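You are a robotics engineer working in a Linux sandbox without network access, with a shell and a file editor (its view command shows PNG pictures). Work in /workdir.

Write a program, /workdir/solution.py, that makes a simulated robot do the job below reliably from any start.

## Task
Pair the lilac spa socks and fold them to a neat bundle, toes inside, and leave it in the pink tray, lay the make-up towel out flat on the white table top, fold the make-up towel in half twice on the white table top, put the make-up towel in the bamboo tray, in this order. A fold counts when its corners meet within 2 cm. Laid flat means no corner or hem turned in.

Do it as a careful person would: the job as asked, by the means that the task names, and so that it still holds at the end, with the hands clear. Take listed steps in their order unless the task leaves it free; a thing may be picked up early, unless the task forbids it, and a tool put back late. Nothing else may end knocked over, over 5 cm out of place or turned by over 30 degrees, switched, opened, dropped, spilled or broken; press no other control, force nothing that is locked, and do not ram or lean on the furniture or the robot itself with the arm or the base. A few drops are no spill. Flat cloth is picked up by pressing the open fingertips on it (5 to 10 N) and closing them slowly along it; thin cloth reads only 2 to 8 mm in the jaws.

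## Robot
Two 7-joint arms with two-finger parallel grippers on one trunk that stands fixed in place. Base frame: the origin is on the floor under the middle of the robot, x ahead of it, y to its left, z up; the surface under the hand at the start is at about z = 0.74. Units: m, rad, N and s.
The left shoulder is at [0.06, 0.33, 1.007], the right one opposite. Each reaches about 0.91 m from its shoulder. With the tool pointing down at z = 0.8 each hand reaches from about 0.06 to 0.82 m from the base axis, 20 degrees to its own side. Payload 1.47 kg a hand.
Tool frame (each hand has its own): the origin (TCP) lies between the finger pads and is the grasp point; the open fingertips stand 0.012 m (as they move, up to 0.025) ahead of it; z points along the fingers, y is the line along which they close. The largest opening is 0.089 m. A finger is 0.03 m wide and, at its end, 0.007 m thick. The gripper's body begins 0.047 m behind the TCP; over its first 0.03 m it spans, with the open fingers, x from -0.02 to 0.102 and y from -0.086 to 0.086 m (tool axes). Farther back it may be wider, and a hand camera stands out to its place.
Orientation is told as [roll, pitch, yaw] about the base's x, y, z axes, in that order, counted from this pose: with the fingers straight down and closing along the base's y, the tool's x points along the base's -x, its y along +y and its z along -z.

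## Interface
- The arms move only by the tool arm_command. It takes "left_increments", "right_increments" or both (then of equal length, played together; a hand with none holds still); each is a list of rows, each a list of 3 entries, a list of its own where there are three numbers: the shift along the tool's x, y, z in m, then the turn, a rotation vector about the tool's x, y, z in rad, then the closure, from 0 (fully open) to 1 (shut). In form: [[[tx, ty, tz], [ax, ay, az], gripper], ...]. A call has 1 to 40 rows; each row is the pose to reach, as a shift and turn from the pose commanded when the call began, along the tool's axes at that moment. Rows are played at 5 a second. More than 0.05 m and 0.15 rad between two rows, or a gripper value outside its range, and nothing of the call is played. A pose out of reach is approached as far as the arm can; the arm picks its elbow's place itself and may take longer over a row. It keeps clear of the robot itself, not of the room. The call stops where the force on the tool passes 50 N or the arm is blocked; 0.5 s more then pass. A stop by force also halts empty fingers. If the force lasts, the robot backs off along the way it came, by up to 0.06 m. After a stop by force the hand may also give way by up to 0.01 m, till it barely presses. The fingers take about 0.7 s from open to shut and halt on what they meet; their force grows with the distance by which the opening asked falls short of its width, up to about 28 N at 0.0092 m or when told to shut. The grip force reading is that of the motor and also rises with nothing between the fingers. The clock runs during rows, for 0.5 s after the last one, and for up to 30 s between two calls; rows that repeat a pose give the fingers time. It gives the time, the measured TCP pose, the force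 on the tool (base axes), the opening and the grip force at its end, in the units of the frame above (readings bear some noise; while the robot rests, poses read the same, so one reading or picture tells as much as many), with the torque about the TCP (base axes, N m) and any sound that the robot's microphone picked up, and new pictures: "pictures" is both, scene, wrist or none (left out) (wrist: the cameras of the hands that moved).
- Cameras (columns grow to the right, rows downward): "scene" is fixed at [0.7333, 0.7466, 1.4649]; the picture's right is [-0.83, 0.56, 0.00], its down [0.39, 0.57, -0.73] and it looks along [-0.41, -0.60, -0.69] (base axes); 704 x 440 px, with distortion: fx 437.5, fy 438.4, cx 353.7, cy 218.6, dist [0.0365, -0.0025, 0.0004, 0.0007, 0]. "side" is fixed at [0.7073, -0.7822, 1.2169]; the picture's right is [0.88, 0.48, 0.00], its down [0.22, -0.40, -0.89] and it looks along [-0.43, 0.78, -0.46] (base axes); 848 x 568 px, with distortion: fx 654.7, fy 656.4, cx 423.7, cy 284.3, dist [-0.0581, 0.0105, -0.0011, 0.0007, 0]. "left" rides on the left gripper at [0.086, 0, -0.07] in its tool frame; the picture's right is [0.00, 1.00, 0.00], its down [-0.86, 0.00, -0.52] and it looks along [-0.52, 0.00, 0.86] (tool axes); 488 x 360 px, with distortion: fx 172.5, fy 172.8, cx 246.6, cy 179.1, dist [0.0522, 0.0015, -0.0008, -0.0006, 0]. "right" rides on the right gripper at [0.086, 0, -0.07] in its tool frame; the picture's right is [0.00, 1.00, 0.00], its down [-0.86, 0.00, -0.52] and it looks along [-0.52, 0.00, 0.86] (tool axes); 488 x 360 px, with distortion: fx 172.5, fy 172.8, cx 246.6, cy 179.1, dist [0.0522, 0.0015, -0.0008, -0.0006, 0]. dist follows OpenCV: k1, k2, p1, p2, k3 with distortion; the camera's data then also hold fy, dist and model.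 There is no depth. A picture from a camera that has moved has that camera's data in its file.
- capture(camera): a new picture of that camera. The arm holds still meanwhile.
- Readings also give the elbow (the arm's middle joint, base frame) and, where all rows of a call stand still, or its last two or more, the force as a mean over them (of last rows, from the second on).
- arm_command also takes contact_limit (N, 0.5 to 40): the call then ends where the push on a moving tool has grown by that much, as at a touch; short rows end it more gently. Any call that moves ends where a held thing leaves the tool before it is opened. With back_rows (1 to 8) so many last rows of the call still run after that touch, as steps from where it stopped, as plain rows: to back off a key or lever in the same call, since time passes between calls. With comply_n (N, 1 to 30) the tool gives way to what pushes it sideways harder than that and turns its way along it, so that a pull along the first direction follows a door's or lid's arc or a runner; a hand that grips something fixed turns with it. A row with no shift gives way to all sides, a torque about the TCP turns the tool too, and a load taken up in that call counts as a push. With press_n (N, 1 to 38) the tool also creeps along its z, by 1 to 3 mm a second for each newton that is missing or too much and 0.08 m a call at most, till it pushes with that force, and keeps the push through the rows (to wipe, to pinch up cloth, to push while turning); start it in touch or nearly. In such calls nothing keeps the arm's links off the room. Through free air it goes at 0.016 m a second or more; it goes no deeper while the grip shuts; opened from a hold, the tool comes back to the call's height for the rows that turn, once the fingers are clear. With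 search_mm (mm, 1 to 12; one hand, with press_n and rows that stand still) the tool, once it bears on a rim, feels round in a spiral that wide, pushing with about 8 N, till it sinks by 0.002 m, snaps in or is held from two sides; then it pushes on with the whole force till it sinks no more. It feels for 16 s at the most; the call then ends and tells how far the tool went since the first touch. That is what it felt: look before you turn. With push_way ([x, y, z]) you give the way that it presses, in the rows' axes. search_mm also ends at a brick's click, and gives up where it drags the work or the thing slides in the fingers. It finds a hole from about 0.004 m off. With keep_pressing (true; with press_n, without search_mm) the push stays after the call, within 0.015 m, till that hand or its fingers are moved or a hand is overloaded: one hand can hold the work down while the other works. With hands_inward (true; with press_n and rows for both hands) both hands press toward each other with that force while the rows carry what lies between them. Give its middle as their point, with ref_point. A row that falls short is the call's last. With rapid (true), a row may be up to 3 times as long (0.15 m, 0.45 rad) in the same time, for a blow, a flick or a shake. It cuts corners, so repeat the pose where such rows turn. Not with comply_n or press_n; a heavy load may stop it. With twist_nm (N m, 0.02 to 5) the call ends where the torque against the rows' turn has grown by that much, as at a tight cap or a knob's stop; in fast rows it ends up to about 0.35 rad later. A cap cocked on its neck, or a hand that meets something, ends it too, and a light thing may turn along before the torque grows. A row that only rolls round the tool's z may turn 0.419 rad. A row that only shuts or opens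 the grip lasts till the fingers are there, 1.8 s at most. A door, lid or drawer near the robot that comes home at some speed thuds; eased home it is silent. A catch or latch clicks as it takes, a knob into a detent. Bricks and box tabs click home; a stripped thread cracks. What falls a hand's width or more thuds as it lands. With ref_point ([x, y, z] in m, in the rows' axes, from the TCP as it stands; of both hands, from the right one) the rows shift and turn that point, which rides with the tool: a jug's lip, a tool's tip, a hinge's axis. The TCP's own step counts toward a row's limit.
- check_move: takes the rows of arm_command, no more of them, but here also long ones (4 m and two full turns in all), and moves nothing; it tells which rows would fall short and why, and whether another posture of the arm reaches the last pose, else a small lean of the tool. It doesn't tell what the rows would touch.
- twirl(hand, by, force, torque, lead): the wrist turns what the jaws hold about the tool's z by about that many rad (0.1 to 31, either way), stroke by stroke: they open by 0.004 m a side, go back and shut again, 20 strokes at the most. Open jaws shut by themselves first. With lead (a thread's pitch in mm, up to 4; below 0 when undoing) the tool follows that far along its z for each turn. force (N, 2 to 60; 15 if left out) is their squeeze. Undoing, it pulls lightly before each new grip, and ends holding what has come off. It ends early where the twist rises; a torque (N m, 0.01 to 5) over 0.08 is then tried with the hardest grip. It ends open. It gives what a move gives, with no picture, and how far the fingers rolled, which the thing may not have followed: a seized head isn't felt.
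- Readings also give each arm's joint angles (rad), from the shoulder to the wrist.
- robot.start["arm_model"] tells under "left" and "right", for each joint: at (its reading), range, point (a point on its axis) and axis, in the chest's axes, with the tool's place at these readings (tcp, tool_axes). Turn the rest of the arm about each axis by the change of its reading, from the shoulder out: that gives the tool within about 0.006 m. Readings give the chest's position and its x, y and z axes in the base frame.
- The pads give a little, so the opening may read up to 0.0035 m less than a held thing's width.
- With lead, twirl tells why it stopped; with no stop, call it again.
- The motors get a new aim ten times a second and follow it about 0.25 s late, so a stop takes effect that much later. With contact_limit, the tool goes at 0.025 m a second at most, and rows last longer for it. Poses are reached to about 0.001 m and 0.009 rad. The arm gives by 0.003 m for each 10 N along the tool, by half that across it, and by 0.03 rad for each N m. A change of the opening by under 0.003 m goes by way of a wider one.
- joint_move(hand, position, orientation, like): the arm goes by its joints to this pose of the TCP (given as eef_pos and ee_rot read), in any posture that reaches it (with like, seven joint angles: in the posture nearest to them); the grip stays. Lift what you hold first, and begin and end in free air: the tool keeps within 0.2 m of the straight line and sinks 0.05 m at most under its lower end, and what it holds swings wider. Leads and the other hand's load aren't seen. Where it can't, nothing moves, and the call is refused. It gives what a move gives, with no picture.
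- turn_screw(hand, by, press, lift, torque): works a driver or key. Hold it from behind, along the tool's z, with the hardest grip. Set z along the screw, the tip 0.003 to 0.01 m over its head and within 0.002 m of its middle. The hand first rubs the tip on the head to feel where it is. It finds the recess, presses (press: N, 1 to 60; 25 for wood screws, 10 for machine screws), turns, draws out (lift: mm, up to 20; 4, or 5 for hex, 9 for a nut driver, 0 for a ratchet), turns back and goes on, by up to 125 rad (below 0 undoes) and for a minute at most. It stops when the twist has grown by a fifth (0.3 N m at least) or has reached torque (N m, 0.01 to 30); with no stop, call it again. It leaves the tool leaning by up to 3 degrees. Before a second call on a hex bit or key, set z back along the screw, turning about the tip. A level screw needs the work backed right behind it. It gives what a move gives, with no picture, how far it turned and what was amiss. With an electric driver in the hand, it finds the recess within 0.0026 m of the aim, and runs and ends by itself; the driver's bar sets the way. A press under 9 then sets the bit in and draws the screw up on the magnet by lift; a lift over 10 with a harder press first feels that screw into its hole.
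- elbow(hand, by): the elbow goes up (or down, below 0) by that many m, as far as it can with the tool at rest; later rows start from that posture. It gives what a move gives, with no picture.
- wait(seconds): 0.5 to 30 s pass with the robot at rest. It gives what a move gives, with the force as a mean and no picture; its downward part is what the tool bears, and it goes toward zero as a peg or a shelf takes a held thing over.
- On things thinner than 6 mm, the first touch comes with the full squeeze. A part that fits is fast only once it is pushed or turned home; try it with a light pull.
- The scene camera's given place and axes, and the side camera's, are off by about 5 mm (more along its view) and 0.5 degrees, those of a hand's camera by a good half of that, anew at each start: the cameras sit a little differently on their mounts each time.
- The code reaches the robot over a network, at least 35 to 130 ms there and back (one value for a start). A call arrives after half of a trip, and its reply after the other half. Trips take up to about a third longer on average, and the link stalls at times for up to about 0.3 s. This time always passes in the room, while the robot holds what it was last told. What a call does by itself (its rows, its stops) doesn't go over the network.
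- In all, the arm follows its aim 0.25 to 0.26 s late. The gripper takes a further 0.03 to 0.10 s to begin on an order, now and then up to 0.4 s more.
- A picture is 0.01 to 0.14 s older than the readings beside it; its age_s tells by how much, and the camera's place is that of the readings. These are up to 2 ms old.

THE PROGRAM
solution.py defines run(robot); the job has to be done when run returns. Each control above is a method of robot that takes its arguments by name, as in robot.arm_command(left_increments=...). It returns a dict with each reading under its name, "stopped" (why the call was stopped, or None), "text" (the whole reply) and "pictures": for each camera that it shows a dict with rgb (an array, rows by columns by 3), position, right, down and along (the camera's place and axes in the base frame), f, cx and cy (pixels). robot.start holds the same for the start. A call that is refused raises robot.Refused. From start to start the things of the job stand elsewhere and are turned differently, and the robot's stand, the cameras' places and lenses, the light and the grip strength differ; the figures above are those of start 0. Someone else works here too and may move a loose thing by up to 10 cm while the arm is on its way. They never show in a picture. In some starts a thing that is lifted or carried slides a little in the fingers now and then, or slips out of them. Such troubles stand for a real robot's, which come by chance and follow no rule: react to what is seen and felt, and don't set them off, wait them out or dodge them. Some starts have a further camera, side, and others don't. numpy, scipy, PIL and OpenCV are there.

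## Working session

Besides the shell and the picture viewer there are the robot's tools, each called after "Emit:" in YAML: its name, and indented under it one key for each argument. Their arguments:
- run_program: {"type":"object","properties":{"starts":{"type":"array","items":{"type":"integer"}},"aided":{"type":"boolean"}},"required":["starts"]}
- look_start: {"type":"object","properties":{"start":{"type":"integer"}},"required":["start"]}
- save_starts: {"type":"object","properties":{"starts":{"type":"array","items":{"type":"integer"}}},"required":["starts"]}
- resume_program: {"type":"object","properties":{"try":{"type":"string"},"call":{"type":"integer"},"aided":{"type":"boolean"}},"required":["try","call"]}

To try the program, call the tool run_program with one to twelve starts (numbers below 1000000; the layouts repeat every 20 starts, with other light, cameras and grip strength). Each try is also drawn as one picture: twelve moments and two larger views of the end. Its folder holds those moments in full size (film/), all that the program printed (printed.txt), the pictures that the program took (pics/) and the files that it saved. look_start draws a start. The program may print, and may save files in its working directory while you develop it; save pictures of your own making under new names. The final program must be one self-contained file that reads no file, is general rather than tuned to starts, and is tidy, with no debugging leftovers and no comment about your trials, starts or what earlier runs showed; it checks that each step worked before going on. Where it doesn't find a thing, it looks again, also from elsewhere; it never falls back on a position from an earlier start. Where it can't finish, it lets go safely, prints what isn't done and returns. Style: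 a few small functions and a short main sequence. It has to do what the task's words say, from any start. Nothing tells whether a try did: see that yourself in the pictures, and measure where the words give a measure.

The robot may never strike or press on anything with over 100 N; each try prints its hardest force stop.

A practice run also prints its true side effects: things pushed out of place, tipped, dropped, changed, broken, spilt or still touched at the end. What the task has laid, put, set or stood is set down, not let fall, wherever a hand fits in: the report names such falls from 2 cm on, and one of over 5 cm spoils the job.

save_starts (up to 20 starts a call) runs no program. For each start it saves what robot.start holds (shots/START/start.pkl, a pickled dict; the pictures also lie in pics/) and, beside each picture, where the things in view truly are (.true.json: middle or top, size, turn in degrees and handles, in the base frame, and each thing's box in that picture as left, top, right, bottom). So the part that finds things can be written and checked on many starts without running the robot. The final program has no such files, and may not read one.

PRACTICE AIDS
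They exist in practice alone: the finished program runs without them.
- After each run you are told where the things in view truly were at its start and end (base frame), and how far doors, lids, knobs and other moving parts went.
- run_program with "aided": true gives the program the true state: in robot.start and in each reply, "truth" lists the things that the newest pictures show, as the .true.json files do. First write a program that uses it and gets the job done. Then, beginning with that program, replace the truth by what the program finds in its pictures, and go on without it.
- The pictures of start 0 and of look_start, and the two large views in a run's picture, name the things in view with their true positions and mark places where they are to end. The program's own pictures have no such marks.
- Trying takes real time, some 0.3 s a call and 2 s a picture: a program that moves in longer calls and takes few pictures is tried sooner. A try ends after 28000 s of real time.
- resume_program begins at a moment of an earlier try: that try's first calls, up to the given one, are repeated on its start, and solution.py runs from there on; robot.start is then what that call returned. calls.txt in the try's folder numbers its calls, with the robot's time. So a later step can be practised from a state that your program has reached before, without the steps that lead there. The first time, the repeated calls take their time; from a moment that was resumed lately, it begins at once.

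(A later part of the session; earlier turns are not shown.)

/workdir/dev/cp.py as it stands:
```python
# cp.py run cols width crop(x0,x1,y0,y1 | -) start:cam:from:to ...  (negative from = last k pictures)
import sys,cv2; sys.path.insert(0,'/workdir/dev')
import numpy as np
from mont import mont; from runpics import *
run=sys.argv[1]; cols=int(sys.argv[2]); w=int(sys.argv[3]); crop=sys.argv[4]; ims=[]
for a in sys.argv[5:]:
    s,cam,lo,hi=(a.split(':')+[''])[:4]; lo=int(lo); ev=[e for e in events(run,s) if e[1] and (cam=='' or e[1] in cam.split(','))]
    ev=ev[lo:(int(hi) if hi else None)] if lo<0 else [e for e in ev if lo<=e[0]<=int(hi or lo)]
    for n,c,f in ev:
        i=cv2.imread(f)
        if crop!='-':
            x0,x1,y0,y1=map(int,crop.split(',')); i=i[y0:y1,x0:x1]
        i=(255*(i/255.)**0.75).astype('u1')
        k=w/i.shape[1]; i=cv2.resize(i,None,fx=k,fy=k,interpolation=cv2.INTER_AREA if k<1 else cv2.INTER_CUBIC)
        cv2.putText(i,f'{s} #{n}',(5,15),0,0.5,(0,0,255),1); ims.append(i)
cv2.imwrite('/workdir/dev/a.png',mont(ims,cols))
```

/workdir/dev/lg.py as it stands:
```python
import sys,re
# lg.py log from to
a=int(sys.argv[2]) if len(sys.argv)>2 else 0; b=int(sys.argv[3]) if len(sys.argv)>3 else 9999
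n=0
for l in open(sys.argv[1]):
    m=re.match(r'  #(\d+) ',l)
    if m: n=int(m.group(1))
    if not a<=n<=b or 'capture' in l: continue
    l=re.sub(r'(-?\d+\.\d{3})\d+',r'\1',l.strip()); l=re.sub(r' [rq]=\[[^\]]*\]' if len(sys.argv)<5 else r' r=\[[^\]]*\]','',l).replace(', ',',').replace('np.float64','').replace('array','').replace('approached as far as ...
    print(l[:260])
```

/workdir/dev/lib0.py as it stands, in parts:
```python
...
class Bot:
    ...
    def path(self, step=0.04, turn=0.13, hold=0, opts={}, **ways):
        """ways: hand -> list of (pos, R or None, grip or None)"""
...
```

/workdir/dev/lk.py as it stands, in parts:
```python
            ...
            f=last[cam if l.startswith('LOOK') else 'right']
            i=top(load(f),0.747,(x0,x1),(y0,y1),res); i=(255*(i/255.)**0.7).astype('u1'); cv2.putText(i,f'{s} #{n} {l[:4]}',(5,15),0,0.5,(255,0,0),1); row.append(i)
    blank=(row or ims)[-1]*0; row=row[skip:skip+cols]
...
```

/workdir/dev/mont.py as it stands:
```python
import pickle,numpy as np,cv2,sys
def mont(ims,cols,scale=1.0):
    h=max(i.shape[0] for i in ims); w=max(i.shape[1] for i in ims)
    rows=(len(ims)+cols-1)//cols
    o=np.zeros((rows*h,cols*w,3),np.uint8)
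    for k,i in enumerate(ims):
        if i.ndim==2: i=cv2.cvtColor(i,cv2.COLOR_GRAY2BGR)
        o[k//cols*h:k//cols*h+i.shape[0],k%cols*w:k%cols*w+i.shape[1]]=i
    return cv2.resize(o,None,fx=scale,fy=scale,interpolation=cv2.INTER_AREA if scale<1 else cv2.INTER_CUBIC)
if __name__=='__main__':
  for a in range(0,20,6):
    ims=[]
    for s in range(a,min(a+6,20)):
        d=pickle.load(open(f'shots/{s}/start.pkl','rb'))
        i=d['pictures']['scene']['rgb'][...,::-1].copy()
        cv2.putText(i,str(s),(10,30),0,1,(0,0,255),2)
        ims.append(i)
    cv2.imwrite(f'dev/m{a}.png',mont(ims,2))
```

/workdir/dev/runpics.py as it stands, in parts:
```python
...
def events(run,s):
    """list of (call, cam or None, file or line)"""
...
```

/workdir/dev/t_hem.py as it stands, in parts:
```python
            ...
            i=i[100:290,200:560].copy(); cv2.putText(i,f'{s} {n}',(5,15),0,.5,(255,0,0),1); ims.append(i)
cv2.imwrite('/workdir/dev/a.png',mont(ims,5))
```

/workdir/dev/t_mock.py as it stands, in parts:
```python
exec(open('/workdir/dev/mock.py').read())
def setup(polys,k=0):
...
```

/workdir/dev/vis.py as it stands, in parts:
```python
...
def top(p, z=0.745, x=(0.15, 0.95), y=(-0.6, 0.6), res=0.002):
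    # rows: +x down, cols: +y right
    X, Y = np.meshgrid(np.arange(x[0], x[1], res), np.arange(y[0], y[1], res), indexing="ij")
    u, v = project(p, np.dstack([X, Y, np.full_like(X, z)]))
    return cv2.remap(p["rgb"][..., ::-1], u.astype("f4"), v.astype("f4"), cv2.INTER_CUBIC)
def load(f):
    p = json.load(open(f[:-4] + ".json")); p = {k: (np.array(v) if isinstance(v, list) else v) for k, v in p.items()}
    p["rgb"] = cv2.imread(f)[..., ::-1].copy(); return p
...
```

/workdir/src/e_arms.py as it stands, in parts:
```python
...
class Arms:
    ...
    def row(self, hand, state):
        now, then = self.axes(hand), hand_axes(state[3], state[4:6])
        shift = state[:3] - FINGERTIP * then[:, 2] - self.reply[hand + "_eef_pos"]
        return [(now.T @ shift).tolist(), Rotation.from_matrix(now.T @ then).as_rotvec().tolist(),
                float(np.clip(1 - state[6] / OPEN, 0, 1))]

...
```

Emit:
run_program:
  starts: [110,111,115,101,113,118,119,104,109,108,107,102]
  aided: true

```text
start 110: the program ran to its end; ended at 604 s after 394 calls; force stops 0; side effects: spa towel is still touched; picture: runs/012_start110/film.png
truly, at the start (base frame, m): pink tray top [0.35, 0.438, 0.746], turned -88.0 degrees; lilac spa sock middle [0.341, 0.145, 0.743]; lilac spa sock middle [0.585, 0.097, 0.743]; make-up towel middle [0.422, -0.197, 0.762]; white table top top [0.634, 0.0, 0.74], turned -90.0 degrees; bamboo tray top [0.619, 0.475, 0.746], turned -90.0 degrees; pink tray middle [0.35, 0.438, 0.757], turned -88.0 degrees; bamboo tray middle [0.619, 0.475, 0.757], turned -90.0 degrees; folded blue t-shirt middle [0.438, -0.484, 0.769], turned -89.0 degrees
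truly, at the end (base frame, m): pink tray top [0.35, 0.438, 0.746], turned -88.0 degrees; lilac spa sock middle [0.342, 0.437, 0.762]; lilac spa sock middle [0.362, 0.44, 0.763]; make-up towel middle [0.489, -0.012, 0.745]; white table top top [0.634, 0.0, 0.74], turned -90.0 degrees; bamboo tray top [0.619, 0.475, 0.746], turned -90.0 degrees; green t-shirt middle [0.762, -0.441, 0.785]; bamboo tray middle [0.619, 0.475, 0.757], turned -90.0 degrees; folded grey t-shirt middle [0.455, -0.479, 0.749], turned -91.0 degrees; pink tray middle [0.35, 0.438, 0.757], turned -88.0 degrees; folded blue t-shirt middle [0.438, -0.484, 0.769], turned -89.0 degrees
True
3s False
capped

start 111: the program ran to its end; ended at 570 s after 326 calls; force stops 0; side effects: spa towel is still touched; picture: runs/012_start111/film.png
truly, at the start (base frame, m): pink tray top [0.315, 0.428, 0.746], turned -95.0 degrees; lilac spa sock middle [0.584, 0.079, 0.742]; lilac spa sock middle [0.573, 0.105, 0.744]; make-up towel middle [0.332, -0.243, 0.761]; white table top top [0.584, -0.05, 0.74], turned -90.0 degrees; bamboo tray top [0.569, 0.425, 0.746], turned -90.0 degrees; pink tray middle [0.315, 0.428, 0.757], turned -95.0 degrees; bamboo tray middle [0.569, 0.425, 0.757], turned -90.0 degrees
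truly, at the end (base frame, m): pink tray top [0.315, 0.428, 0.746], turned -95.0 degrees; lilac spa sock middle [0.52, 0.001, 0.754]; lilac spa sock middle [0.527, -0.025, 0.754]; make-up towel middle [0.485, -0.044, 1.114]; white table top top [0.584, -0.05, 0.74], turned -90.0 degrees; bamboo tray top [0.569, 0.425, 0.746], turned -90.0 degrees
False
capped

start 115: the program ran to its end; ended at 558 s after 342 calls; force stops 0; side effects: none; picture: runs/012_start115/film.png
truly, at the start (base frame, m): pink tray top [0.32, 0.311, 0.746], turned -92.0 degrees; lilac spa sock middle [0.534, -0.043, 0.742]; lilac spa sock middle [0.574, 0.002, 0.744]; make-up towel middle [0.315, -0.356, 0.761]; white table top top [0.584, -0.15, 0.74], turned -90.0 degrees; bamboo tray top [0.764, 0.478, 0.746], turned -105.0 degrees; folded blue t-shirt middle [0.388, -0.634, 0.769], turned -89.0 degrees; pink tray middle [0.32, 0.311, 0.757], turned -92.0 degrees; folded grey t-shirt middle [0.405, -0.629, 0.749], turned -91.0 degrees
truly, at the end (base frame, m): pink tray top [0.32, 0.314, 0.746], turned -91.0 degrees; lilac spa sock middle [0.32, 0.319, 0.763]; lilac spa sock middle [0.316, 0.324, 0.762]; make-up towel middle [0.509, -0.098, 0.744]; white table top top [0.584, -0.15, 0.74], turned -90.0 degrees; bamboo tray top [0.764, 0.478, 0.746], turned -105.0 degrees
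True
capped

start 101: the program ran to its end; ended at 593 s after 351 calls; force stops 0; side effects: spa towel is still touched; picture: runs/012_start101/film.png
truly, at the start (base frame, m): pink tray top [0.357, 0.403, 0.746], turned -109.0 degrees; lilac spa sock middle [0.535, 0.038, 0.743]; lilac spa sock middle [0.373, 0.011, 0.743]; make-up towel middle [0.355, -0.297, 0.761]; white table top top [0.584, -0.1, 0.74], turned -90.0 degrees; bamboo tray top [0.772, 0.425, 0.746], turned -84.0 degrees; pink tray middle [0.357, 0.403, 0.757], turned -109.0 degrees
truly, at the end (base frame, m): pink tray top [0.357, 0.403, 0.746], turned -109.0 degrees; lilac spa sock middle [0.364, 0.412, 0.76]; lilac spa sock middle [0.359, 0.41, 0.759]; make-up towel middle [0.502, -0.057, 0.745]; white table top top [0.584, -0.1, 0.74], turned -90.0 degrees; bamboo tray top [0.772, 0.425, 0.746], turned -84.0 degrees; pink tray middle [0.357, 0.403, 0.757], turned -109.0 degrees; folded grey t-shirt middle [0.405, -0.579, 0.749], turned -91.0 degrees; folded blue t-shirt middle [0.388, -0.584, 0.769], turned -89.0 degrees; green t-shirt middle [0.712, -0.54, 0.785]
True
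capped

start 113: the program ran to its end; ended at 631 s after 407 calls; force stops 0; side effects: spa towel is still touched; picture: runs/012_start113/film.png
truly, at the start (base frame, m): pink tray top [0.371, 0.422, 0.746], turned -86.0 degrees; lilac spa sock middle [0.423, 0.071, 0.743]; lilac spa sock middle [0.584, 0.036, 0.743]; make-up towel middle [0.407, -0.253, 0.761]; white table top top [0.634, -0.05, 0.74], turned -90.0 degrees; bamboo tray top [0.619, 0.425, 0.746], turned -90.0 degrees; folded blue t-shirt middle [0.438, -0.534, 0.769], turned -89.0 degrees; folded grey t-shirt middle [0.455, -0.529, 0.749], turned -91.0 degrees; green t-shirt middle [0.762, -0.49, 0.785]; pink tray middle [0.371, 0.422, 0.757], turned -86.0 degrees
truly, at the end (base frame, m): pink tray top [0.371, 0.422, 0.746], turned -86.0 degrees; lilac spa sock middle [0.369, 0.425, 0.762]; lilac spa sock middle [0.369, 0.423, 0.76]; make-up towel middle [0.437, -0.064, 1.177]; white table top top [0.634, -0.05, 0.74], turned -90.0 degrees; bamboo tray top [0.619, 0.425, 0.746], turned -90.0 degrees
True
3x False
capped

start 118: the program ran to its end; ended at 565 s after 322 calls; force stops 0; side effects: spa towel is still touched; picture: runs/012_start118/film.png
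truly, at the start (base frame, m): pink tray top [0.301, 0.375, 0.746], turned -89.0 degrees; lilac spa sock middle [0.534, 0.033, 0.743]; lilac spa sock middle [0.374, -0.007, 0.743]; make-up towel middle [0.327, -0.312, 0.761]; white table top top [0.584, -0.1, 0.74], turned -90.0 degrees; bamboo tray top [0.577, 0.383, 0.746], turned -92.0 degrees; folded blue t-shirt middle [0.388, -0.584, 0.769], turned -89.0 degrees; folded grey t-shirt middle [0.405, -0.579, 0.749], turned -91.0 degrees; pink tray middle [0.301, 0.375, 0.757], turned -89.0 degrees
truly, at the end (base frame, m): pink tray top [0.301, 0.375, 0.746], turned -89.0 degrees; lilac spa sock middle [0.302, 0.375, 0.761]; lilac spa sock middle [0.299, 0.375, 0.759]; make-up towel middle [0.431, -0.089, 0.746]; white table top top [0.584, -0.1, 0.74], turned -90.0 degrees; bamboo tray top [0.577, 0.383, 0.746], turned -92.0 degrees; pink tray middle [0.301, 0.375, 0.757], turned -89.0 degrees; bamboo tray middle [0.577, 0.383, 0.757], turned -92.0 degrees; green t-shirt middle [0.712, -0.54, 0.785]; folded grey t-shirt middle [0.405, -0.579, 0.749], turned -91.0 degrees; folded blue t-shirt middle [0.388, -0.584, 0.769], turned -89.0 degrees
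True
capped

start 119: the program ran to its end; ended at 743 s after 452 calls; force stops 0; side effects: none; picture: runs/012_start119/film.png
truly, at the start (base frame, m): pink tray top [0.452, 0.338, 0.746], turned -124.0 degrees; lilac spa sock middle [0.584, -0.031, 0.743]; lilac spa sock middle [0.423, -0.034, 0.743]; make-up towel middle [0.38, -0.348, 0.762]; white table top top [0.634, -0.15, 0.74], turned -90.0 degrees; bamboo tray top [0.813, 0.493, 0.746], turned 33.0 degrees; pink tray middle [0.452, 0.338, 0.757], turned -124.0 degrees
truly, at the end (base frame, m): pink tray top [0.452, 0.338, 0.746], turned -124.0 degrees; lilac spa sock middle [0.447, 0.333, 0.76]; lilac spa sock middle [0.449, 0.331, 0.759]; make-up towel middle [0.523, -0.115, 0.745]; white table top top [0.634, -0.15, 0.74], turned -90.0 degrees; bamboo tray top [0.813, 0.493, 0.746], turned 33.0 degrees
True
3s False
capped

start 104: the program ran to its end; ended at 571 s after 347 calls; force stops 0; side effects: none; picture: runs/012_start104/film.png
truly, at the start (base frame, m): pink tray top [0.379, 0.394, 0.746], turned -92.0 degrees; lilac spa sock middle [0.336, 0.062, 0.743]; lilac spa sock middle [0.614, 0.103, 0.743]; make-up towel middle [0.384, -0.246, 0.761]; white table top top [0.634, -0.05, 0.74], turned -90.0 degrees; bamboo tray top [0.619, 0.425, 0.746], turned -90.0 degrees; pink tray middle [0.379, 0.394, 0.757], turned -92.0 degrees; bamboo tray middle [0.619, 0.425, 0.757], turned -90.0 degrees; folded blue t-shirt middle [0.438, -0.534, 0.769], turned -89.0 degrees; folded grey t-shirt middle [0.455, -0.529, 0.749], turned -91.0 degrees
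truly, at the end (base frame, m): pink tray top [0.379, 0.394, 0.746], turned -92.0 degrees; lilac spa sock middle [0.383, 0.389, 0.759]; lilac spa sock middle [0.39, 0.387, 0.76]; make-up towel middle [0.529, -0.066, 0.745]; white table top top [0.634, -0.05, 0.74], turned -90.0 degrees; bamboo tray top [0.619, 0.425, 0.746], turned -90.0 degrees; folded blue t-shirt middle [0.438, -0.534, 0.769], turned -89.0 degrees; folded grey t-shirt middle [0.455, -0.529, 0.749], turned -91.0 degrees; pink tray middle [0.379, 0.394, 0.757], turned -92.0 degrees; bamboo tray middle [0.619, 0.425, 0.757], turned -90.0 degrees; green t-shirt middle [0.762, -0.49, 0.785]
True
1s True
capped

start 109: the program ran to its end; ended at 595 s after 371 calls; force stops 0; side effects: spa towel is still touched; picture: runs/012_start109/film.png
truly, at the start (base frame, m): pink tray top [0.319, 0.4, 0.746], turned -87.0 degrees; lilac spa sock middle [0.324, 0.077, 0.743]; lilac spa sock middle [0.583, 0.076, 0.743]; make-up towel middle [0.347, -0.238, 0.762]; white table top top [0.584, -0.05, 0.74], turned -90.0 degrees; bamboo tray top [0.569, 0.425, 0.746], turned -90.0 degrees; pink tray middle [0.319, 0.4, 0.757], turned -87.0 degrees; bamboo tray middle [0.569, 0.425, 0.757], turned -90.0 degrees
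truly, at the end (base frame, m): pink tray top [0.319, 0.4, 0.746], turned -87.0 degrees; lilac spa sock middle [0.321, 0.397, 0.759]; lilac spa sock middle [0.332, 0.399, 0.761]; make-up towel middle [0.521, -0.052, 0.745]; white table top top [0.584, -0.05, 0.74], turned -90.0 degrees; bamboo tray top [0.569, 0.425, 0.746], turned -90.0 degrees; pink tray middle [0.319, 0.4, 0.757], turned -87.0 degrees; folded grey t-shirt middle [0.405, -0.529, 0.749], turned -91.0 degrees; folded blue t-shirt middle [0.388, -0.534, 0.769], turned -89.0 degrees; bamboo tray middle [0.569, 0.425, 0.757], turned -90.0 degrees; green t-shirt middle [0.712, -0.49, 0.785]
True
capped

start 108: the program ran to its end; ended at 582 s after 350 calls; force stops 0; side effects: spa towel is still touched; picture: runs/012_start108/film.png
truly, at the start (base frame, m): pink tray top [0.37, 0.374, 0.746], turned -96.0 degrees; lilac spa sock middle [0.324, 0.071, 0.743]; lilac spa sock middle [0.584, 0.1, 0.743]; make-up towel middle [0.362, -0.248, 0.761]; white table top top [0.584, -0.05, 0.74], turned -90.0 degrees; bamboo tray top [0.755, 0.486, 0.746], turned -91.0 degrees; pink tray middle [0.37, 0.374, 0.757], turned -96.0 degrees; folded blue t-shirt middle [0.388, -0.534, 0.769], turned -89.0 degrees; folded grey t-shirt middle [0.405, -0.529, 0.749], turned -91.0 degrees
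truly, at the end (base frame, m): pink tray top [0.37, 0.374, 0.746], turned -96.0 degrees; lilac spa sock middle [0.373, 0.375, 0.761]; lilac spa sock middle [0.368, 0.374, 0.762]; make-up towel middle [0.746, -0.064, 0.986]; white table top top [0.584, -0.05, 0.74], turned -90.0 degrees; bamboo tray top [0.755, 0.486, 0.746], turned -91.0 degrees; green t-shirt middle [0.712, -0.49, 0.785]
True
capped

start 107: the program ran to its end; ended at 597 s after 364 calls; force stops 0; side effects: spa towel is still touched; picture: runs/012_start107/film.png
truly, at the start (base frame, m): pink tray top [0.372, 0.402, 0.746], turned -102.0 degrees; lilac spa sock middle [0.286, 0.047, 0.743]; lilac spa sock middle [0.564, 0.059, 0.743]; make-up towel middle [0.37, -0.296, 0.762]; white table top top [0.584, -0.1, 0.74], turned -90.0 degrees; bamboo tray top [0.77, 0.42, 0.746], turned 123.0 degrees; pink tray middle [0.372, 0.402, 0.757], turned -102.0 degrees
truly, at the end (base frame, m): pink tray top [0.372, 0.402, 0.746], turned -102.0 degrees; lilac spa sock middle [0.372, 0.403, 0.76]; lilac spa sock middle [0.374, 0.399, 0.76]; make-up towel middle [0.524, -0.042, 1.006]; white table top top [0.584, -0.1, 0.74], turned -90.0 degrees; bamboo tray top [0.77, 0.42, 0.746], turned 123.0 degrees
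True
capped

start 102: the program ran to its end; ended at 793 s after 463 calls; force stops 0; side effects: none; picture: runs/012_start102/film.png
truly, at the start (base frame, m): pink tray top [0.41, 0.383, 0.746], turned -92.0 degrees; lilac spa sock middle [0.633, 0.057, 0.743]; lilac spa sock middle [0.376, 0.061, 0.743]; make-up towel middle [0.399, -0.264, 0.761]; white table top top [0.634, -0.05, 0.74], turned -90.0 degrees; bamboo tray top [0.836, 0.583, 0.746], turned 107.0 degrees; pink tray middle [0.41, 0.383, 0.757], turned -92.0 degrees; folded blue t-shirt middle [0.438, -0.534, 0.769], turned -89.0 degrees; folded grey t-shirt middle [0.455, -0.529, 0.749], turned -91.0 degrees; green t-shirt middle [0.762, -0.49, 0.785]
truly, at the end (base frame, m): pink tray top [0.41, 0.383, 0.746], turned -92.0 degrees; lilac spa sock middle [0.417, 0.388, 0.761]; lilac spa sock middle [0.409, 0.39, 0.76]; make-up towel middle [0.855, 0.59, 0.762]; white table top top [0.634, -0.05, 0.74], turned -90.0 degrees; bamboo tray top [0.836, 0.583, 0.746], turned 107.0 degrees; pink tray middle [0.41, 0.383, 0.757], turned -92.0 degrees
True
1s True
capped
```

```bash
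cd /workdir; for s in 110 115 101 113; do echo "== $s"; grep -v '^  #' runs/012_start$s/log.txt | awk '/TRAY pink end/{f=1} f' | grep -v 'THICK\|UNMOVED\|ROOM' | sed 's/np.float64//g' | cut -c1-150; done
```

```text
== 110
TRAY pink end [0.344 0.44 ] 0.0 [0.157, 0.132, (0.851), 0.153, 0.128, (0.861)]
VARIANT 3s
LOOK 111 0 0.0332 0.215 0.208 0.74 [(128, 2), (104, 8), (110, 2), (97, 5), (175, 4), (81, 4), (90, 4)]
PAIR 21.947626192909265
TIP [ 0.471 -0.027  1.04 ] 0.41
MISHAP stopped in row 7 (left hand): the held thing left the tool; the commanded pose is now the measured one
MISHAP out of reach
LOOK 137 0 0.0332 0.309 0.159 0.68 [(78, 13), (159, 1), (150, 2), (125, 1), (96, 5), (110, 7)]
PAIR 16.886460352129482
TIP [ 0.44  -0.028  1.216] 0.234
TIP [0.416 0.032 0.96 ] 0.49
TIP [ 0.388 -0.027  0.94 ] 0.51
SPAN 0.5205455579190474
LOOK M
HEMS [(0.055, [0.6, -0.12], 0.443), (0.011, [0.56, 0.08], 0.397)]
SPAN 0.40605080074781397
LOOK 206 0 0.1167 0.453 0.295 0.87 [(95, 2), (87, 3), (67, 7), (66, 9)]
PAIR 4.226661090673744
SPAN 0.40960766191245956
LOOK 226 0 0.1172 0.449 0.282 0.93 [(93, 5), (77, 8), (85, 6), (90, 5)]
PAIR 3.041095789667627
SPAN 0.3894770773619162
LOOK 246 0 0.1122 0.446 0.278 0.91 [(95, 4), (58, 14), (74, 8), (92, 4)]
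PAIR 1.7499293103587559
SPAN 0.3933514820813039
LOOK 266 0 0.1193 0.442 0.294 0.92 [(89, 7), (97, 2), (78, 8), (102, 5)]
PAIR 3.0936857889701304
SPAN 0.3892787508868143
LOOK 286 0 0.1148 0.452 0.277 0.92 [(85, 6), (85, 3), (76, 10), (80, 5)]
PAIR 2.923604884036117
SPAN 0.3979749484045889
LOOK 306 0 0.1065 0.457 0.257 0.91 [(81, 7), (80, 7), (76, 7), (61, 10)]
PAIR 3.875445037560789
SPAN 0.3974774231163681
LOOK 326 0 0.1151 0.444 0.283 0.92 [(83, 7), (87, 12), (72, 12), (94, 3)]
PAIR 2.8787994180223375
SPAN 0.38812579685834037
LOOK 346 0 0.1167 0.45 0.282 0.92 [(82, 8), (80, 9), (83, 7), (90, 3)]
PAIR 3.163926625277893
SPAN 0.3882766472823343
LOOK 366 0 0.1139 0.455 0.277 0.9 [(93, 4), (47, 24), (83, 7), (80, 8)]
PAIR 2.4420970451411903
SPAN 0.4129561723567898
VARIANT 1s
LOOK 386 0 0.123 0.446 0.291 0.95 [(76, 5), (99, 1), (92, 3), (96, 2)]
PAIR 1.8624924774892766
== 115
TRAY pink end [0.32  0.312] 0.0 [0.156, 0.116, (0.82), 0.145, 0.122, (0.848)]
VARIANT 3s
LOOK 127 0 0.0329 0.222 0.208 0.71 [(132, 1), (149, 1), (111, 2), (118, 1), (5, 12), (145, 0), (98, 5), (143, 4), (120, 4)]
PAIR 26.313201748951954
TIP [ 0.52  -0.059  1.084] 0.366
TIP [0.421 0.065 0.924] 0.526
SPAN 0.5497718328931276
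LOOK M
HEMS [(0.03, [0.61, -0.21], 0.441), (0.012, [0.52, 0.02], 0.413)]
SPAN 0.4053752580125754
LOOK 185 0 0.1198 0.451 0.284 0.93 [(93, 3), (83, 5), (90, 3), (96, 2)]
PAIR 1.4040285583388106
SPAN 0.3932036808254315
LOOK 205 0 0.1122 0.456 0.265 0.93 [(77, 8), (84, 5), (93, 3), (94, 0)]
PAIR 2.3544724792325527
SPAN 0.4065080260135781
LOOK 225 0 0.107 0.452 0.269 0.88 [(88, 5), (68, 8), (67, 7), (95, 0)]
PAIR 1.5467005677221293
SPAN 0.4025253622537829
LOOK 245 0 0.1055 0.454 0.263 0.88 [(74, 9), (86, 4), (92, 4), (80, 1)]
PAIR 1.9775906795162275
SPAN 0.4034512484939888
LOOK 265 0 0.1078 0.45 0.258 0.93 [(88, 5), (64, 10), (94, 2), (101, 1)]
PAIR 1.8962023075306005
SPAN 0.3884284145957116
LOOK 285 0 0.1089 0.452 0.261 0.92 [(78, 10), (88, 4), (94, 1), (72, 4)]
PAIR 1.6577972063084556
SPAN 0.4016533714914131
LOOK 305 0 0.1066 0.452 0.268 0.88 [(84, 6), (58, 10), (71, 11), (96, 1)]
PAIR 2.3056338370513476
SPAN 0.40601101288222724
LOOK 325 0 0.1117 0.45 0.27 0.92 [(81, 8), (90, 3), (99, 1), (80, 4)]
PAIR 1.5270074440421237
SPAN 0.4046306902161677
== 101
TRAY pink end [0.364 0.408] 0.0 [0.154, 0.11, (0.831), 0.158, 0.115, (0.828)]
VARIANT 1e
LOOK 92 0 0.0331 0.218 0.202 0.75 [(131, 3), (105, 6), (112, 0), (132, 2), (100, 4), (171, 1), (108, 3), (93, 1)]
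PAIR 22.98307337529399
TIP [ 0.496 -0.086  1.088] 0.362
TIP [0.401 0.008 0.936] 0.514
SPAN 0.5302839980337019
LOOK M
HEMS [(0.008, [0.6, -0.15], 0.4), (0.006, [0.59, -0.01], 0.388)]
MISHAP the fingers caught no cloth
LOOK 144 0 0.0816 0.523 0.243 0.64 [(87, 6), (95, 1), (87, 6), (84, 8)]
PAIR 7.599826455965482
TIP [ 0.482 -0.066  0.944] 0.506
TIP [ 0.37  -0.047  0.936] 0.514
SPAN 0.5214295010750397
LOOK M
HEMS [(0.007, [0.57, -0.16], 0.431), (0.095, [0.59, 0.07], 0.446)]
SPAN 0.40472696028299726
LOOK 201 0 0.1161 0.453 0.279 0.92 [(79, 7), (65, 8), (90, 2), (91, 2)]
PAIR 2.639141603923863
SPAN 0.40440054275508175
LOOK 221 0 0.1073 0.453 0.267 0.89 [(65, 13), (84, 3), (96, 1), (89, 4)]
PAIR 1.487604391642859
SPAN 0.41170181044597315
LOOK 241 0 0.1187 0.456 0.277 0.94 [(79, 8), (78, 3), (89, 4), (88, 5)]
PAIR 2.915101602369691
SPAN 0.4001009384089595
LOOK 261 0 0.1162 0.456 0.279 0.91 [(78, 7), (67, 5), (81, 6), (92, 3)]
PAIR 3.155898306697494
SPAN 0.4163507017139805
LOOK 281 0 0.1076 0.45 0.264 0.91 [(67, 14), (89, 10), (90, 4), (89, 4)]
PAIR 2.390599250361901
SPAN 0.4267266062037088
LOOK 301 0 0.1143 0.459 0.267 0.93 [(96, 1), (95, 5), (86, 5), (91, 3)]
PAIR 1.4996301256052535
SPAN 0.39154123179115563
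LOOK 321 0 0.1228 0.45 0.291 0.94 [(83, 5), (91, 1), (92, 4), (84, 6)]
PAIR 0.8268147291005281
SPAN 0.3927526597123961
LOOK 341 0 0.1202 0.448 0.29 0.92 [(90, 3), (83, 6), (81, 4), (88, 4)]
PAIR 1.3901026068648954
== 113
TRAY pink end [0.372 0.424] 0.0 [0.15, 0.108, (0.823), 0.144, 0.116, (0.828)]
VARIANT 3x
LOOK 92 0 0.0317 0.207 0.202 0.76 [(120, 1), (126, 2), (91, 5), (147, 1), (97, 1)]
PAIR 27.25925511277903
TIP [0.519 0.016 1.108] 0.342
TIP [ 0.389 -0.017  0.936] 0.514
SPAN 0.5253445042649276
LOOK M
HEMS [(0.007, [0.59, -0.15], 0.427), (0.095, [0.59, 0.04], 0.427)]
SPAN 0.3692503536617868
LOOK 149 0 0.1188 0.448 0.29 0.91 [(86, 4), (84, 7), (87, 3), (90, 3)]
PAIR 2.4905713306729313
SPAN 0.3940797577163681
LOOK 169 0 0.1193 0.448 0.295 0.9 [(75, 7), (93, 4), (92, 1), (85, 5)]
PAIR 1.0619901380943952
SPAN 0.3903549498983093
FLAT? [0.281 0.281 0.421 0.444]
LOOK 189 0 0.1272 0.448 0.3 0.95 [(92, 2), (90, 5), (96, 3), (89, 5)]
PAIR 1.097177229350463
SPAN 0.3887004663956718
LOOK 209 0 0.1189 0.45 0.284 0.93 [(88, 4), (93, 3), (93, 3), (85, 6)]
PAIR 1.177126736559976
SPAN 0.39177822565661
LOOK 229 0 0.1146 0.446 0.28 0.92 [(89, 4), (97, 0), (67, 7), (93, 4)]
PAIR 1.5254367945134484
SPAN 0.3878566686256982
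LOOK 249 0 0.1193 0.45 0.283 0.94 [(87, 5), (93, 3), (90, 3), (88, 6)]
PAIR 1.3197503288619967
SPAN 0.4117282586641566
LOOK 269 0 0.1069 0.447 0.269 0.89 [(90, 5), (80, 3), (71, 7), (89, 3)]
PAIR 1.3364969821369108
SPAN 0.39182680081235655
LOOK 289 0 0.1153 0.45 0.276 0.93 [(84, 6), (92, 3), (91, 4), (93, 2)]
PAIR 1.3464869477393528
SPAN 0.39562511544874024
LOOK 309 0 0.1078 0.45 0.266 0.9 [(89, 4), (76, 9), (76, 7), (93, 3)]
PAIR 1.291992921225952
SPAN 0.3953006630858549
LOOK 329 0 0.1191 0.45 0.278 0.95 [(97, 1), (96, 1), (91, 3), (96, 0)]
PAIR 1.39097432142464
SPAN 0.3885751415420335
FLAT? [0.281 0.281 0.425 0.444]
LOOK 349 0 0.1271 0.448 0.301 0.94 [(88, 4), (85, 6), (91, 4), (89, 5)]
VARIANT 1s
LOOK 369 0 0.0655 0.298 0.227 0.97 [(84, 7), (92, 5), (87, 3), (88, 3)]
PAIR 9.496502976623217
TIP [ 0.526 -0.021  1.152] 0.298
TIP [0.379 0.066 1.104] 0.346
TIP [ 0.469 -0.093  0.932] 0.518
```

```bash
cd /workdir && cat > dev/lk2.py <<'E'
# lk2.py run cols x0,x1,y0,y1,res cam starts[:skip]... : survey picture before each towel LOOK
import sys; sys.path.insert(0,'/workdir/dev')
from vis import *; from mont import mont; from runpics import *
run=sys.argv[1]; cols=int(sys.argv[2]); x0,x1,y0,y1,res=map(float,sys.argv[3].split(',')); cam=sys.argv[4]; ims=[]
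for s in sys.argv[5:]:
    skip=0; num=cols
    if ':' in s:
        p=s.split(':'); s=p[0]; skip=int(p[1]); num=int(p[2]) if len(p)>2 else cols
    last={}; row=[]; on=False
    for n,c,l in events(run,s):
        if c: last[c]=l
        elif l.startswith('VARIANT'): on=True
        elif on and l.startswith('LOOK'):
            i=top(load(last[cam]),0.747,(x0,x1),(y0,y1),res); i=(255*(i/255.)**0.6).astype('u1'); cv2.putText(i,f'{s} #{n}'+' M'*('M' in l),(5,15),0,0.5,(255,0,0),1); row.append(i)
    blank=(row or ims)[-1]*0; row=row[skip:skip+num]
    ims+=row+[blank]*(-len(row)%cols)
cv2.imwrite('/workdir/dev/a.png',mont(ims,cols))
E
python dev/lk2.py 012 7 0.22,0.78,-0.42,0.3,0.0029 right 110:1:14 115:1:14 101:1:14
```

```text
(no output)
```

View /workdir/dev/a.png

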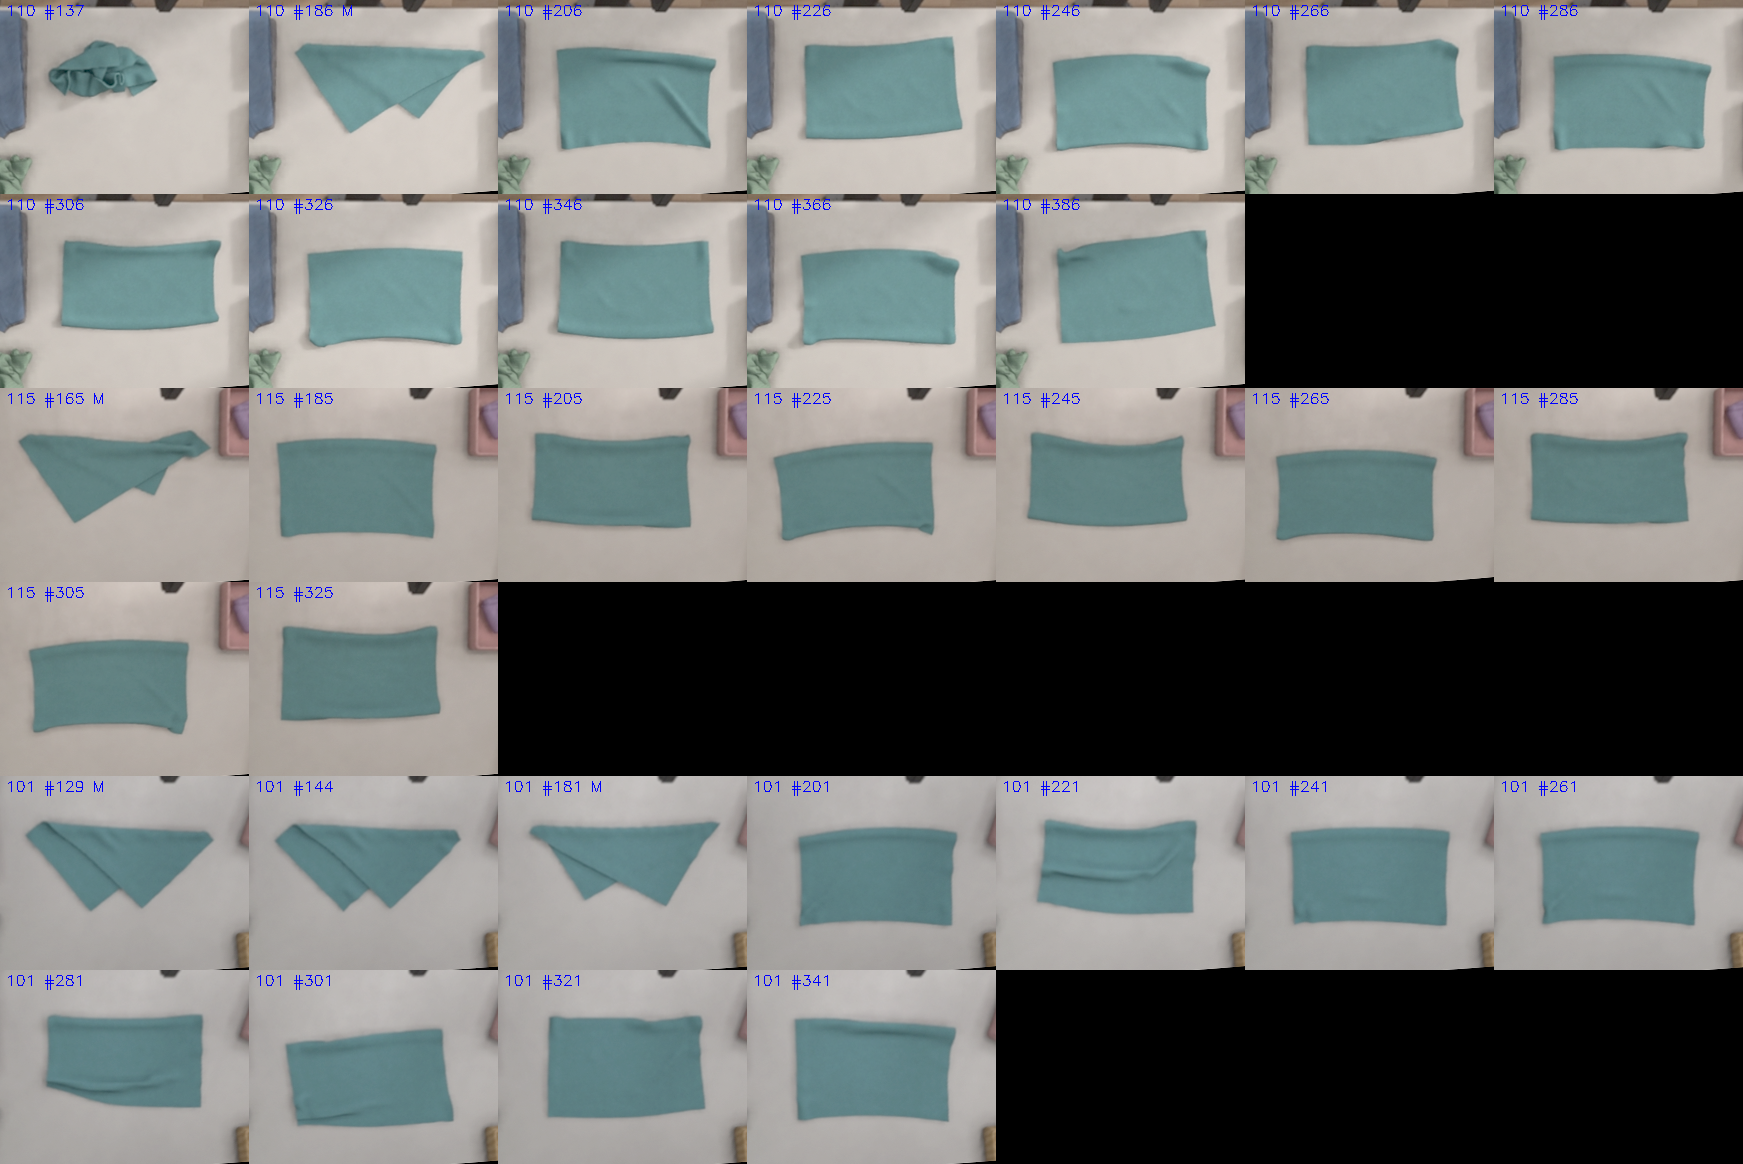

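```bash
cd /workdir && python dev/lg.py runs/012_start115/log.txt 185 206 | cut -c1-230; grep -n 'capture' runs/012_start115/log.txt | sed -n '70,90p' | cut -c1-60; python dev/cp.py 012 4 440 - 115::186:203 115::206:223
```

```text
LOOK 185 0 0.119 0.451 0.284 0.93 [(93,3),(83,5),(90,3),(96,2)]
ROOM [ 0.502 -0.098]
PAIR 1.404
#186 [316.7|5] arm 8  L p=[0.395,0.095,0.874] F=[0.9,0.2,0.1] w=0.046 g=0.0 R p=[0.391,-0.323,0.874] F=[0.9,-0.4,-0.2] w=0.046 g=0.1
UNMOVED left 0.000
UNMOVED right 0.001
#189 [319.0|4] arm 5  L p=[0.395,0.099,0.772] F=[0.0,-0.3,0.0] w=0.046 g=0.3 R p=[0.392,-0.330,0.773] F=[-0.2,-0.4,-0.4] w=0.046 g=0.0
#190 [320.4|7] arm 4 {'press_n': 6} L p=[0.395,0.098,0.768] F=[-1.6,-0.5,4.7] w=0.046 g=1.0 R p=[0.393,-0.329,0.768] F=[0.6,0.2,4.8] w=0.046 g=0.6
THICK 0.006 0.003 [ 0. -0.]
THICK 0.006 0.003 [-0.  0.]
#191 [323.4|21] arm 9 {'press_n': 6} L p=[0.396,0.079,0.769] F=[0.2,0.9,5.4] w=0.003 g=26.2 R p=[0.393,-0.310,0.769] F=[-1.1,-1.4,5.3] w=0.011 g=27.7
#192 [324.4|9] arm 2  L p=[0.395,0.079,0.778] F=[0.2,0.2,-0.6] w=0.003 g=25.9 R p=[0.392,-0.311,0.779] F=[0.9,0.0,-0.1] w=0.011 g=27.5
#196 [327.7|29] arm 12  L p=[0.502,0.076,1.144] F=[0.6,0.0,-1.1] w=0.003 g=25.1 R p=[0.499,-0.268,1.145] F=[-0.1,-0.2,1.0] w=0.011 g=26.7
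#197 [329.8|17] arm 11 {'contact_limit': 1.8} L p=[0.501,0.098,1.144] F=[0.2,-1.4,-0.8] w=0.003 g=25.6 R p=[0.499,-0.294,1.145] F=[0.3,0.9,0.3] w=0.011 g=27.4 stopped in row 7 (left hand): the force on the tool changed by as much 
SPAN 0.393
#198 [332.2|19] arm 9  L p=[0.717,0.092,1.101] F=[-0.2,-0.3,-0.6] w=0.003 g=25.5 R p=[0.719,-0.288,1.101] F=[-0.7,-0.1,-0.4] w=0.011 g=27.0
#199 [336.9|31] arm 20  L p=[0.366,0.095,0.774] F=[0.6,-1.0,1.2] w=0.003 g=25.4 R p=[0.365,-0.287,0.773] F=[0.8,-0.9,1.4] w=0.011 g=26.7
#201 [339.4|9] arm 9  L p=[0.364,0.130,0.894] F=[-0.3,0.4,0.8] w=0.029 g=0.1 R p=[0.366,-0.321,0.894] F=[0.4,-0.5,0.5] w=0.037 g=0.1
#202 [341.6|4] arm 8  L p=[0.425,0.139,1.178] F=[-0.2,0.8,-0.1] w=0.088 g=0.1 R p=[0.423,-0.201,1.177] F=[0.1,0.6,-0.5] w=0.088 g=0.0
#203 [342.5|3] arm 1  L p=[0.421,0.139,1.178] F=[-0.9,0.1,-0.5] w=0.088 g=0.1 R p=[0.422,-0.199,1.179] F=[-0.3,0.1,-0.1] w=0.088 g=0.1
LOOK 205 0 0.112 0.456 0.265 0.93 [(77,8),(84,5),(93,3),(94,0)]
ROOM [ 0.502 -0.098]
PAIR 2.354
#206 [346.3|6] arm 9  L p=[0.607,0.119,0.876] F=[0.4,1.0,-0.4] w=0.046 g=0.0 R p=[0.588,-0.307,0.877] F=[-0.4,-0.5,-0.7] w=0.045 g=0.0
247:  #188 capture right pic 70 ('lila', [0.32, 0.319, 0.763
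255:  #193 capture left pic 71 ('lila', [0.32, 0.319, 0.763]
256:  #194 capture right pic 72 ('lila', [0.32, 0.319, 0.763
257:  #195 capture side pic 73 ('lila', [0.32, 0.319, 0.763]
263:  #200 capture side pic 74 ('lila', [0.32, 0.319, 0.763]
267:  #204 capture left pic 75 ('lila', [0.32, 0.319, 0.763]
268:  #205 capture right pic 76 ('lila', [0.32, 0.319, 0.763
273:  #207 capture left pic 77 ('lila', [0.32, 0.319, 0.763]
275:  #208 capture right pic 78 ('lila', [0.32, 0.319, 0.763
283:  #213 capture left pic 79 ('lila', [0.32, 0.319, 0.763]
284:  #214 capture right pic 80 ('lila', [0.32, 0.319, 0.763
285:  #215 capture side pic 81 ('lila', [0.32, 0.319, 0.763]
291:  #220 capture side pic 82 ('lila', [0.32, 0.319, 0.763]
295:  #224 capture left pic 83 ('lila', [0.32, 0.319, 0.763]
296:  #225 capture right pic 84 ('lila', [0.32, 0.319, 0.763
301:  #227 capture left pic 85 ('lila', [0.32, 0.319, 0.763]
303:  #228 capture right pic 86 ('lila', [0.32, 0.319, 0.763
311:  #233 capture left pic 87 ('lila', [0.32, 0.319, 0.763]
312:  #234 capture right pic 88 ('lila', [0.32, 0.319, 0.763
313:  #235 capture side pic 89 ('lila', [0.32, 0.319, 0.763]
319:  #240 capture side pic 90 ('lila', [0.32, 0.319, 0.763]
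```

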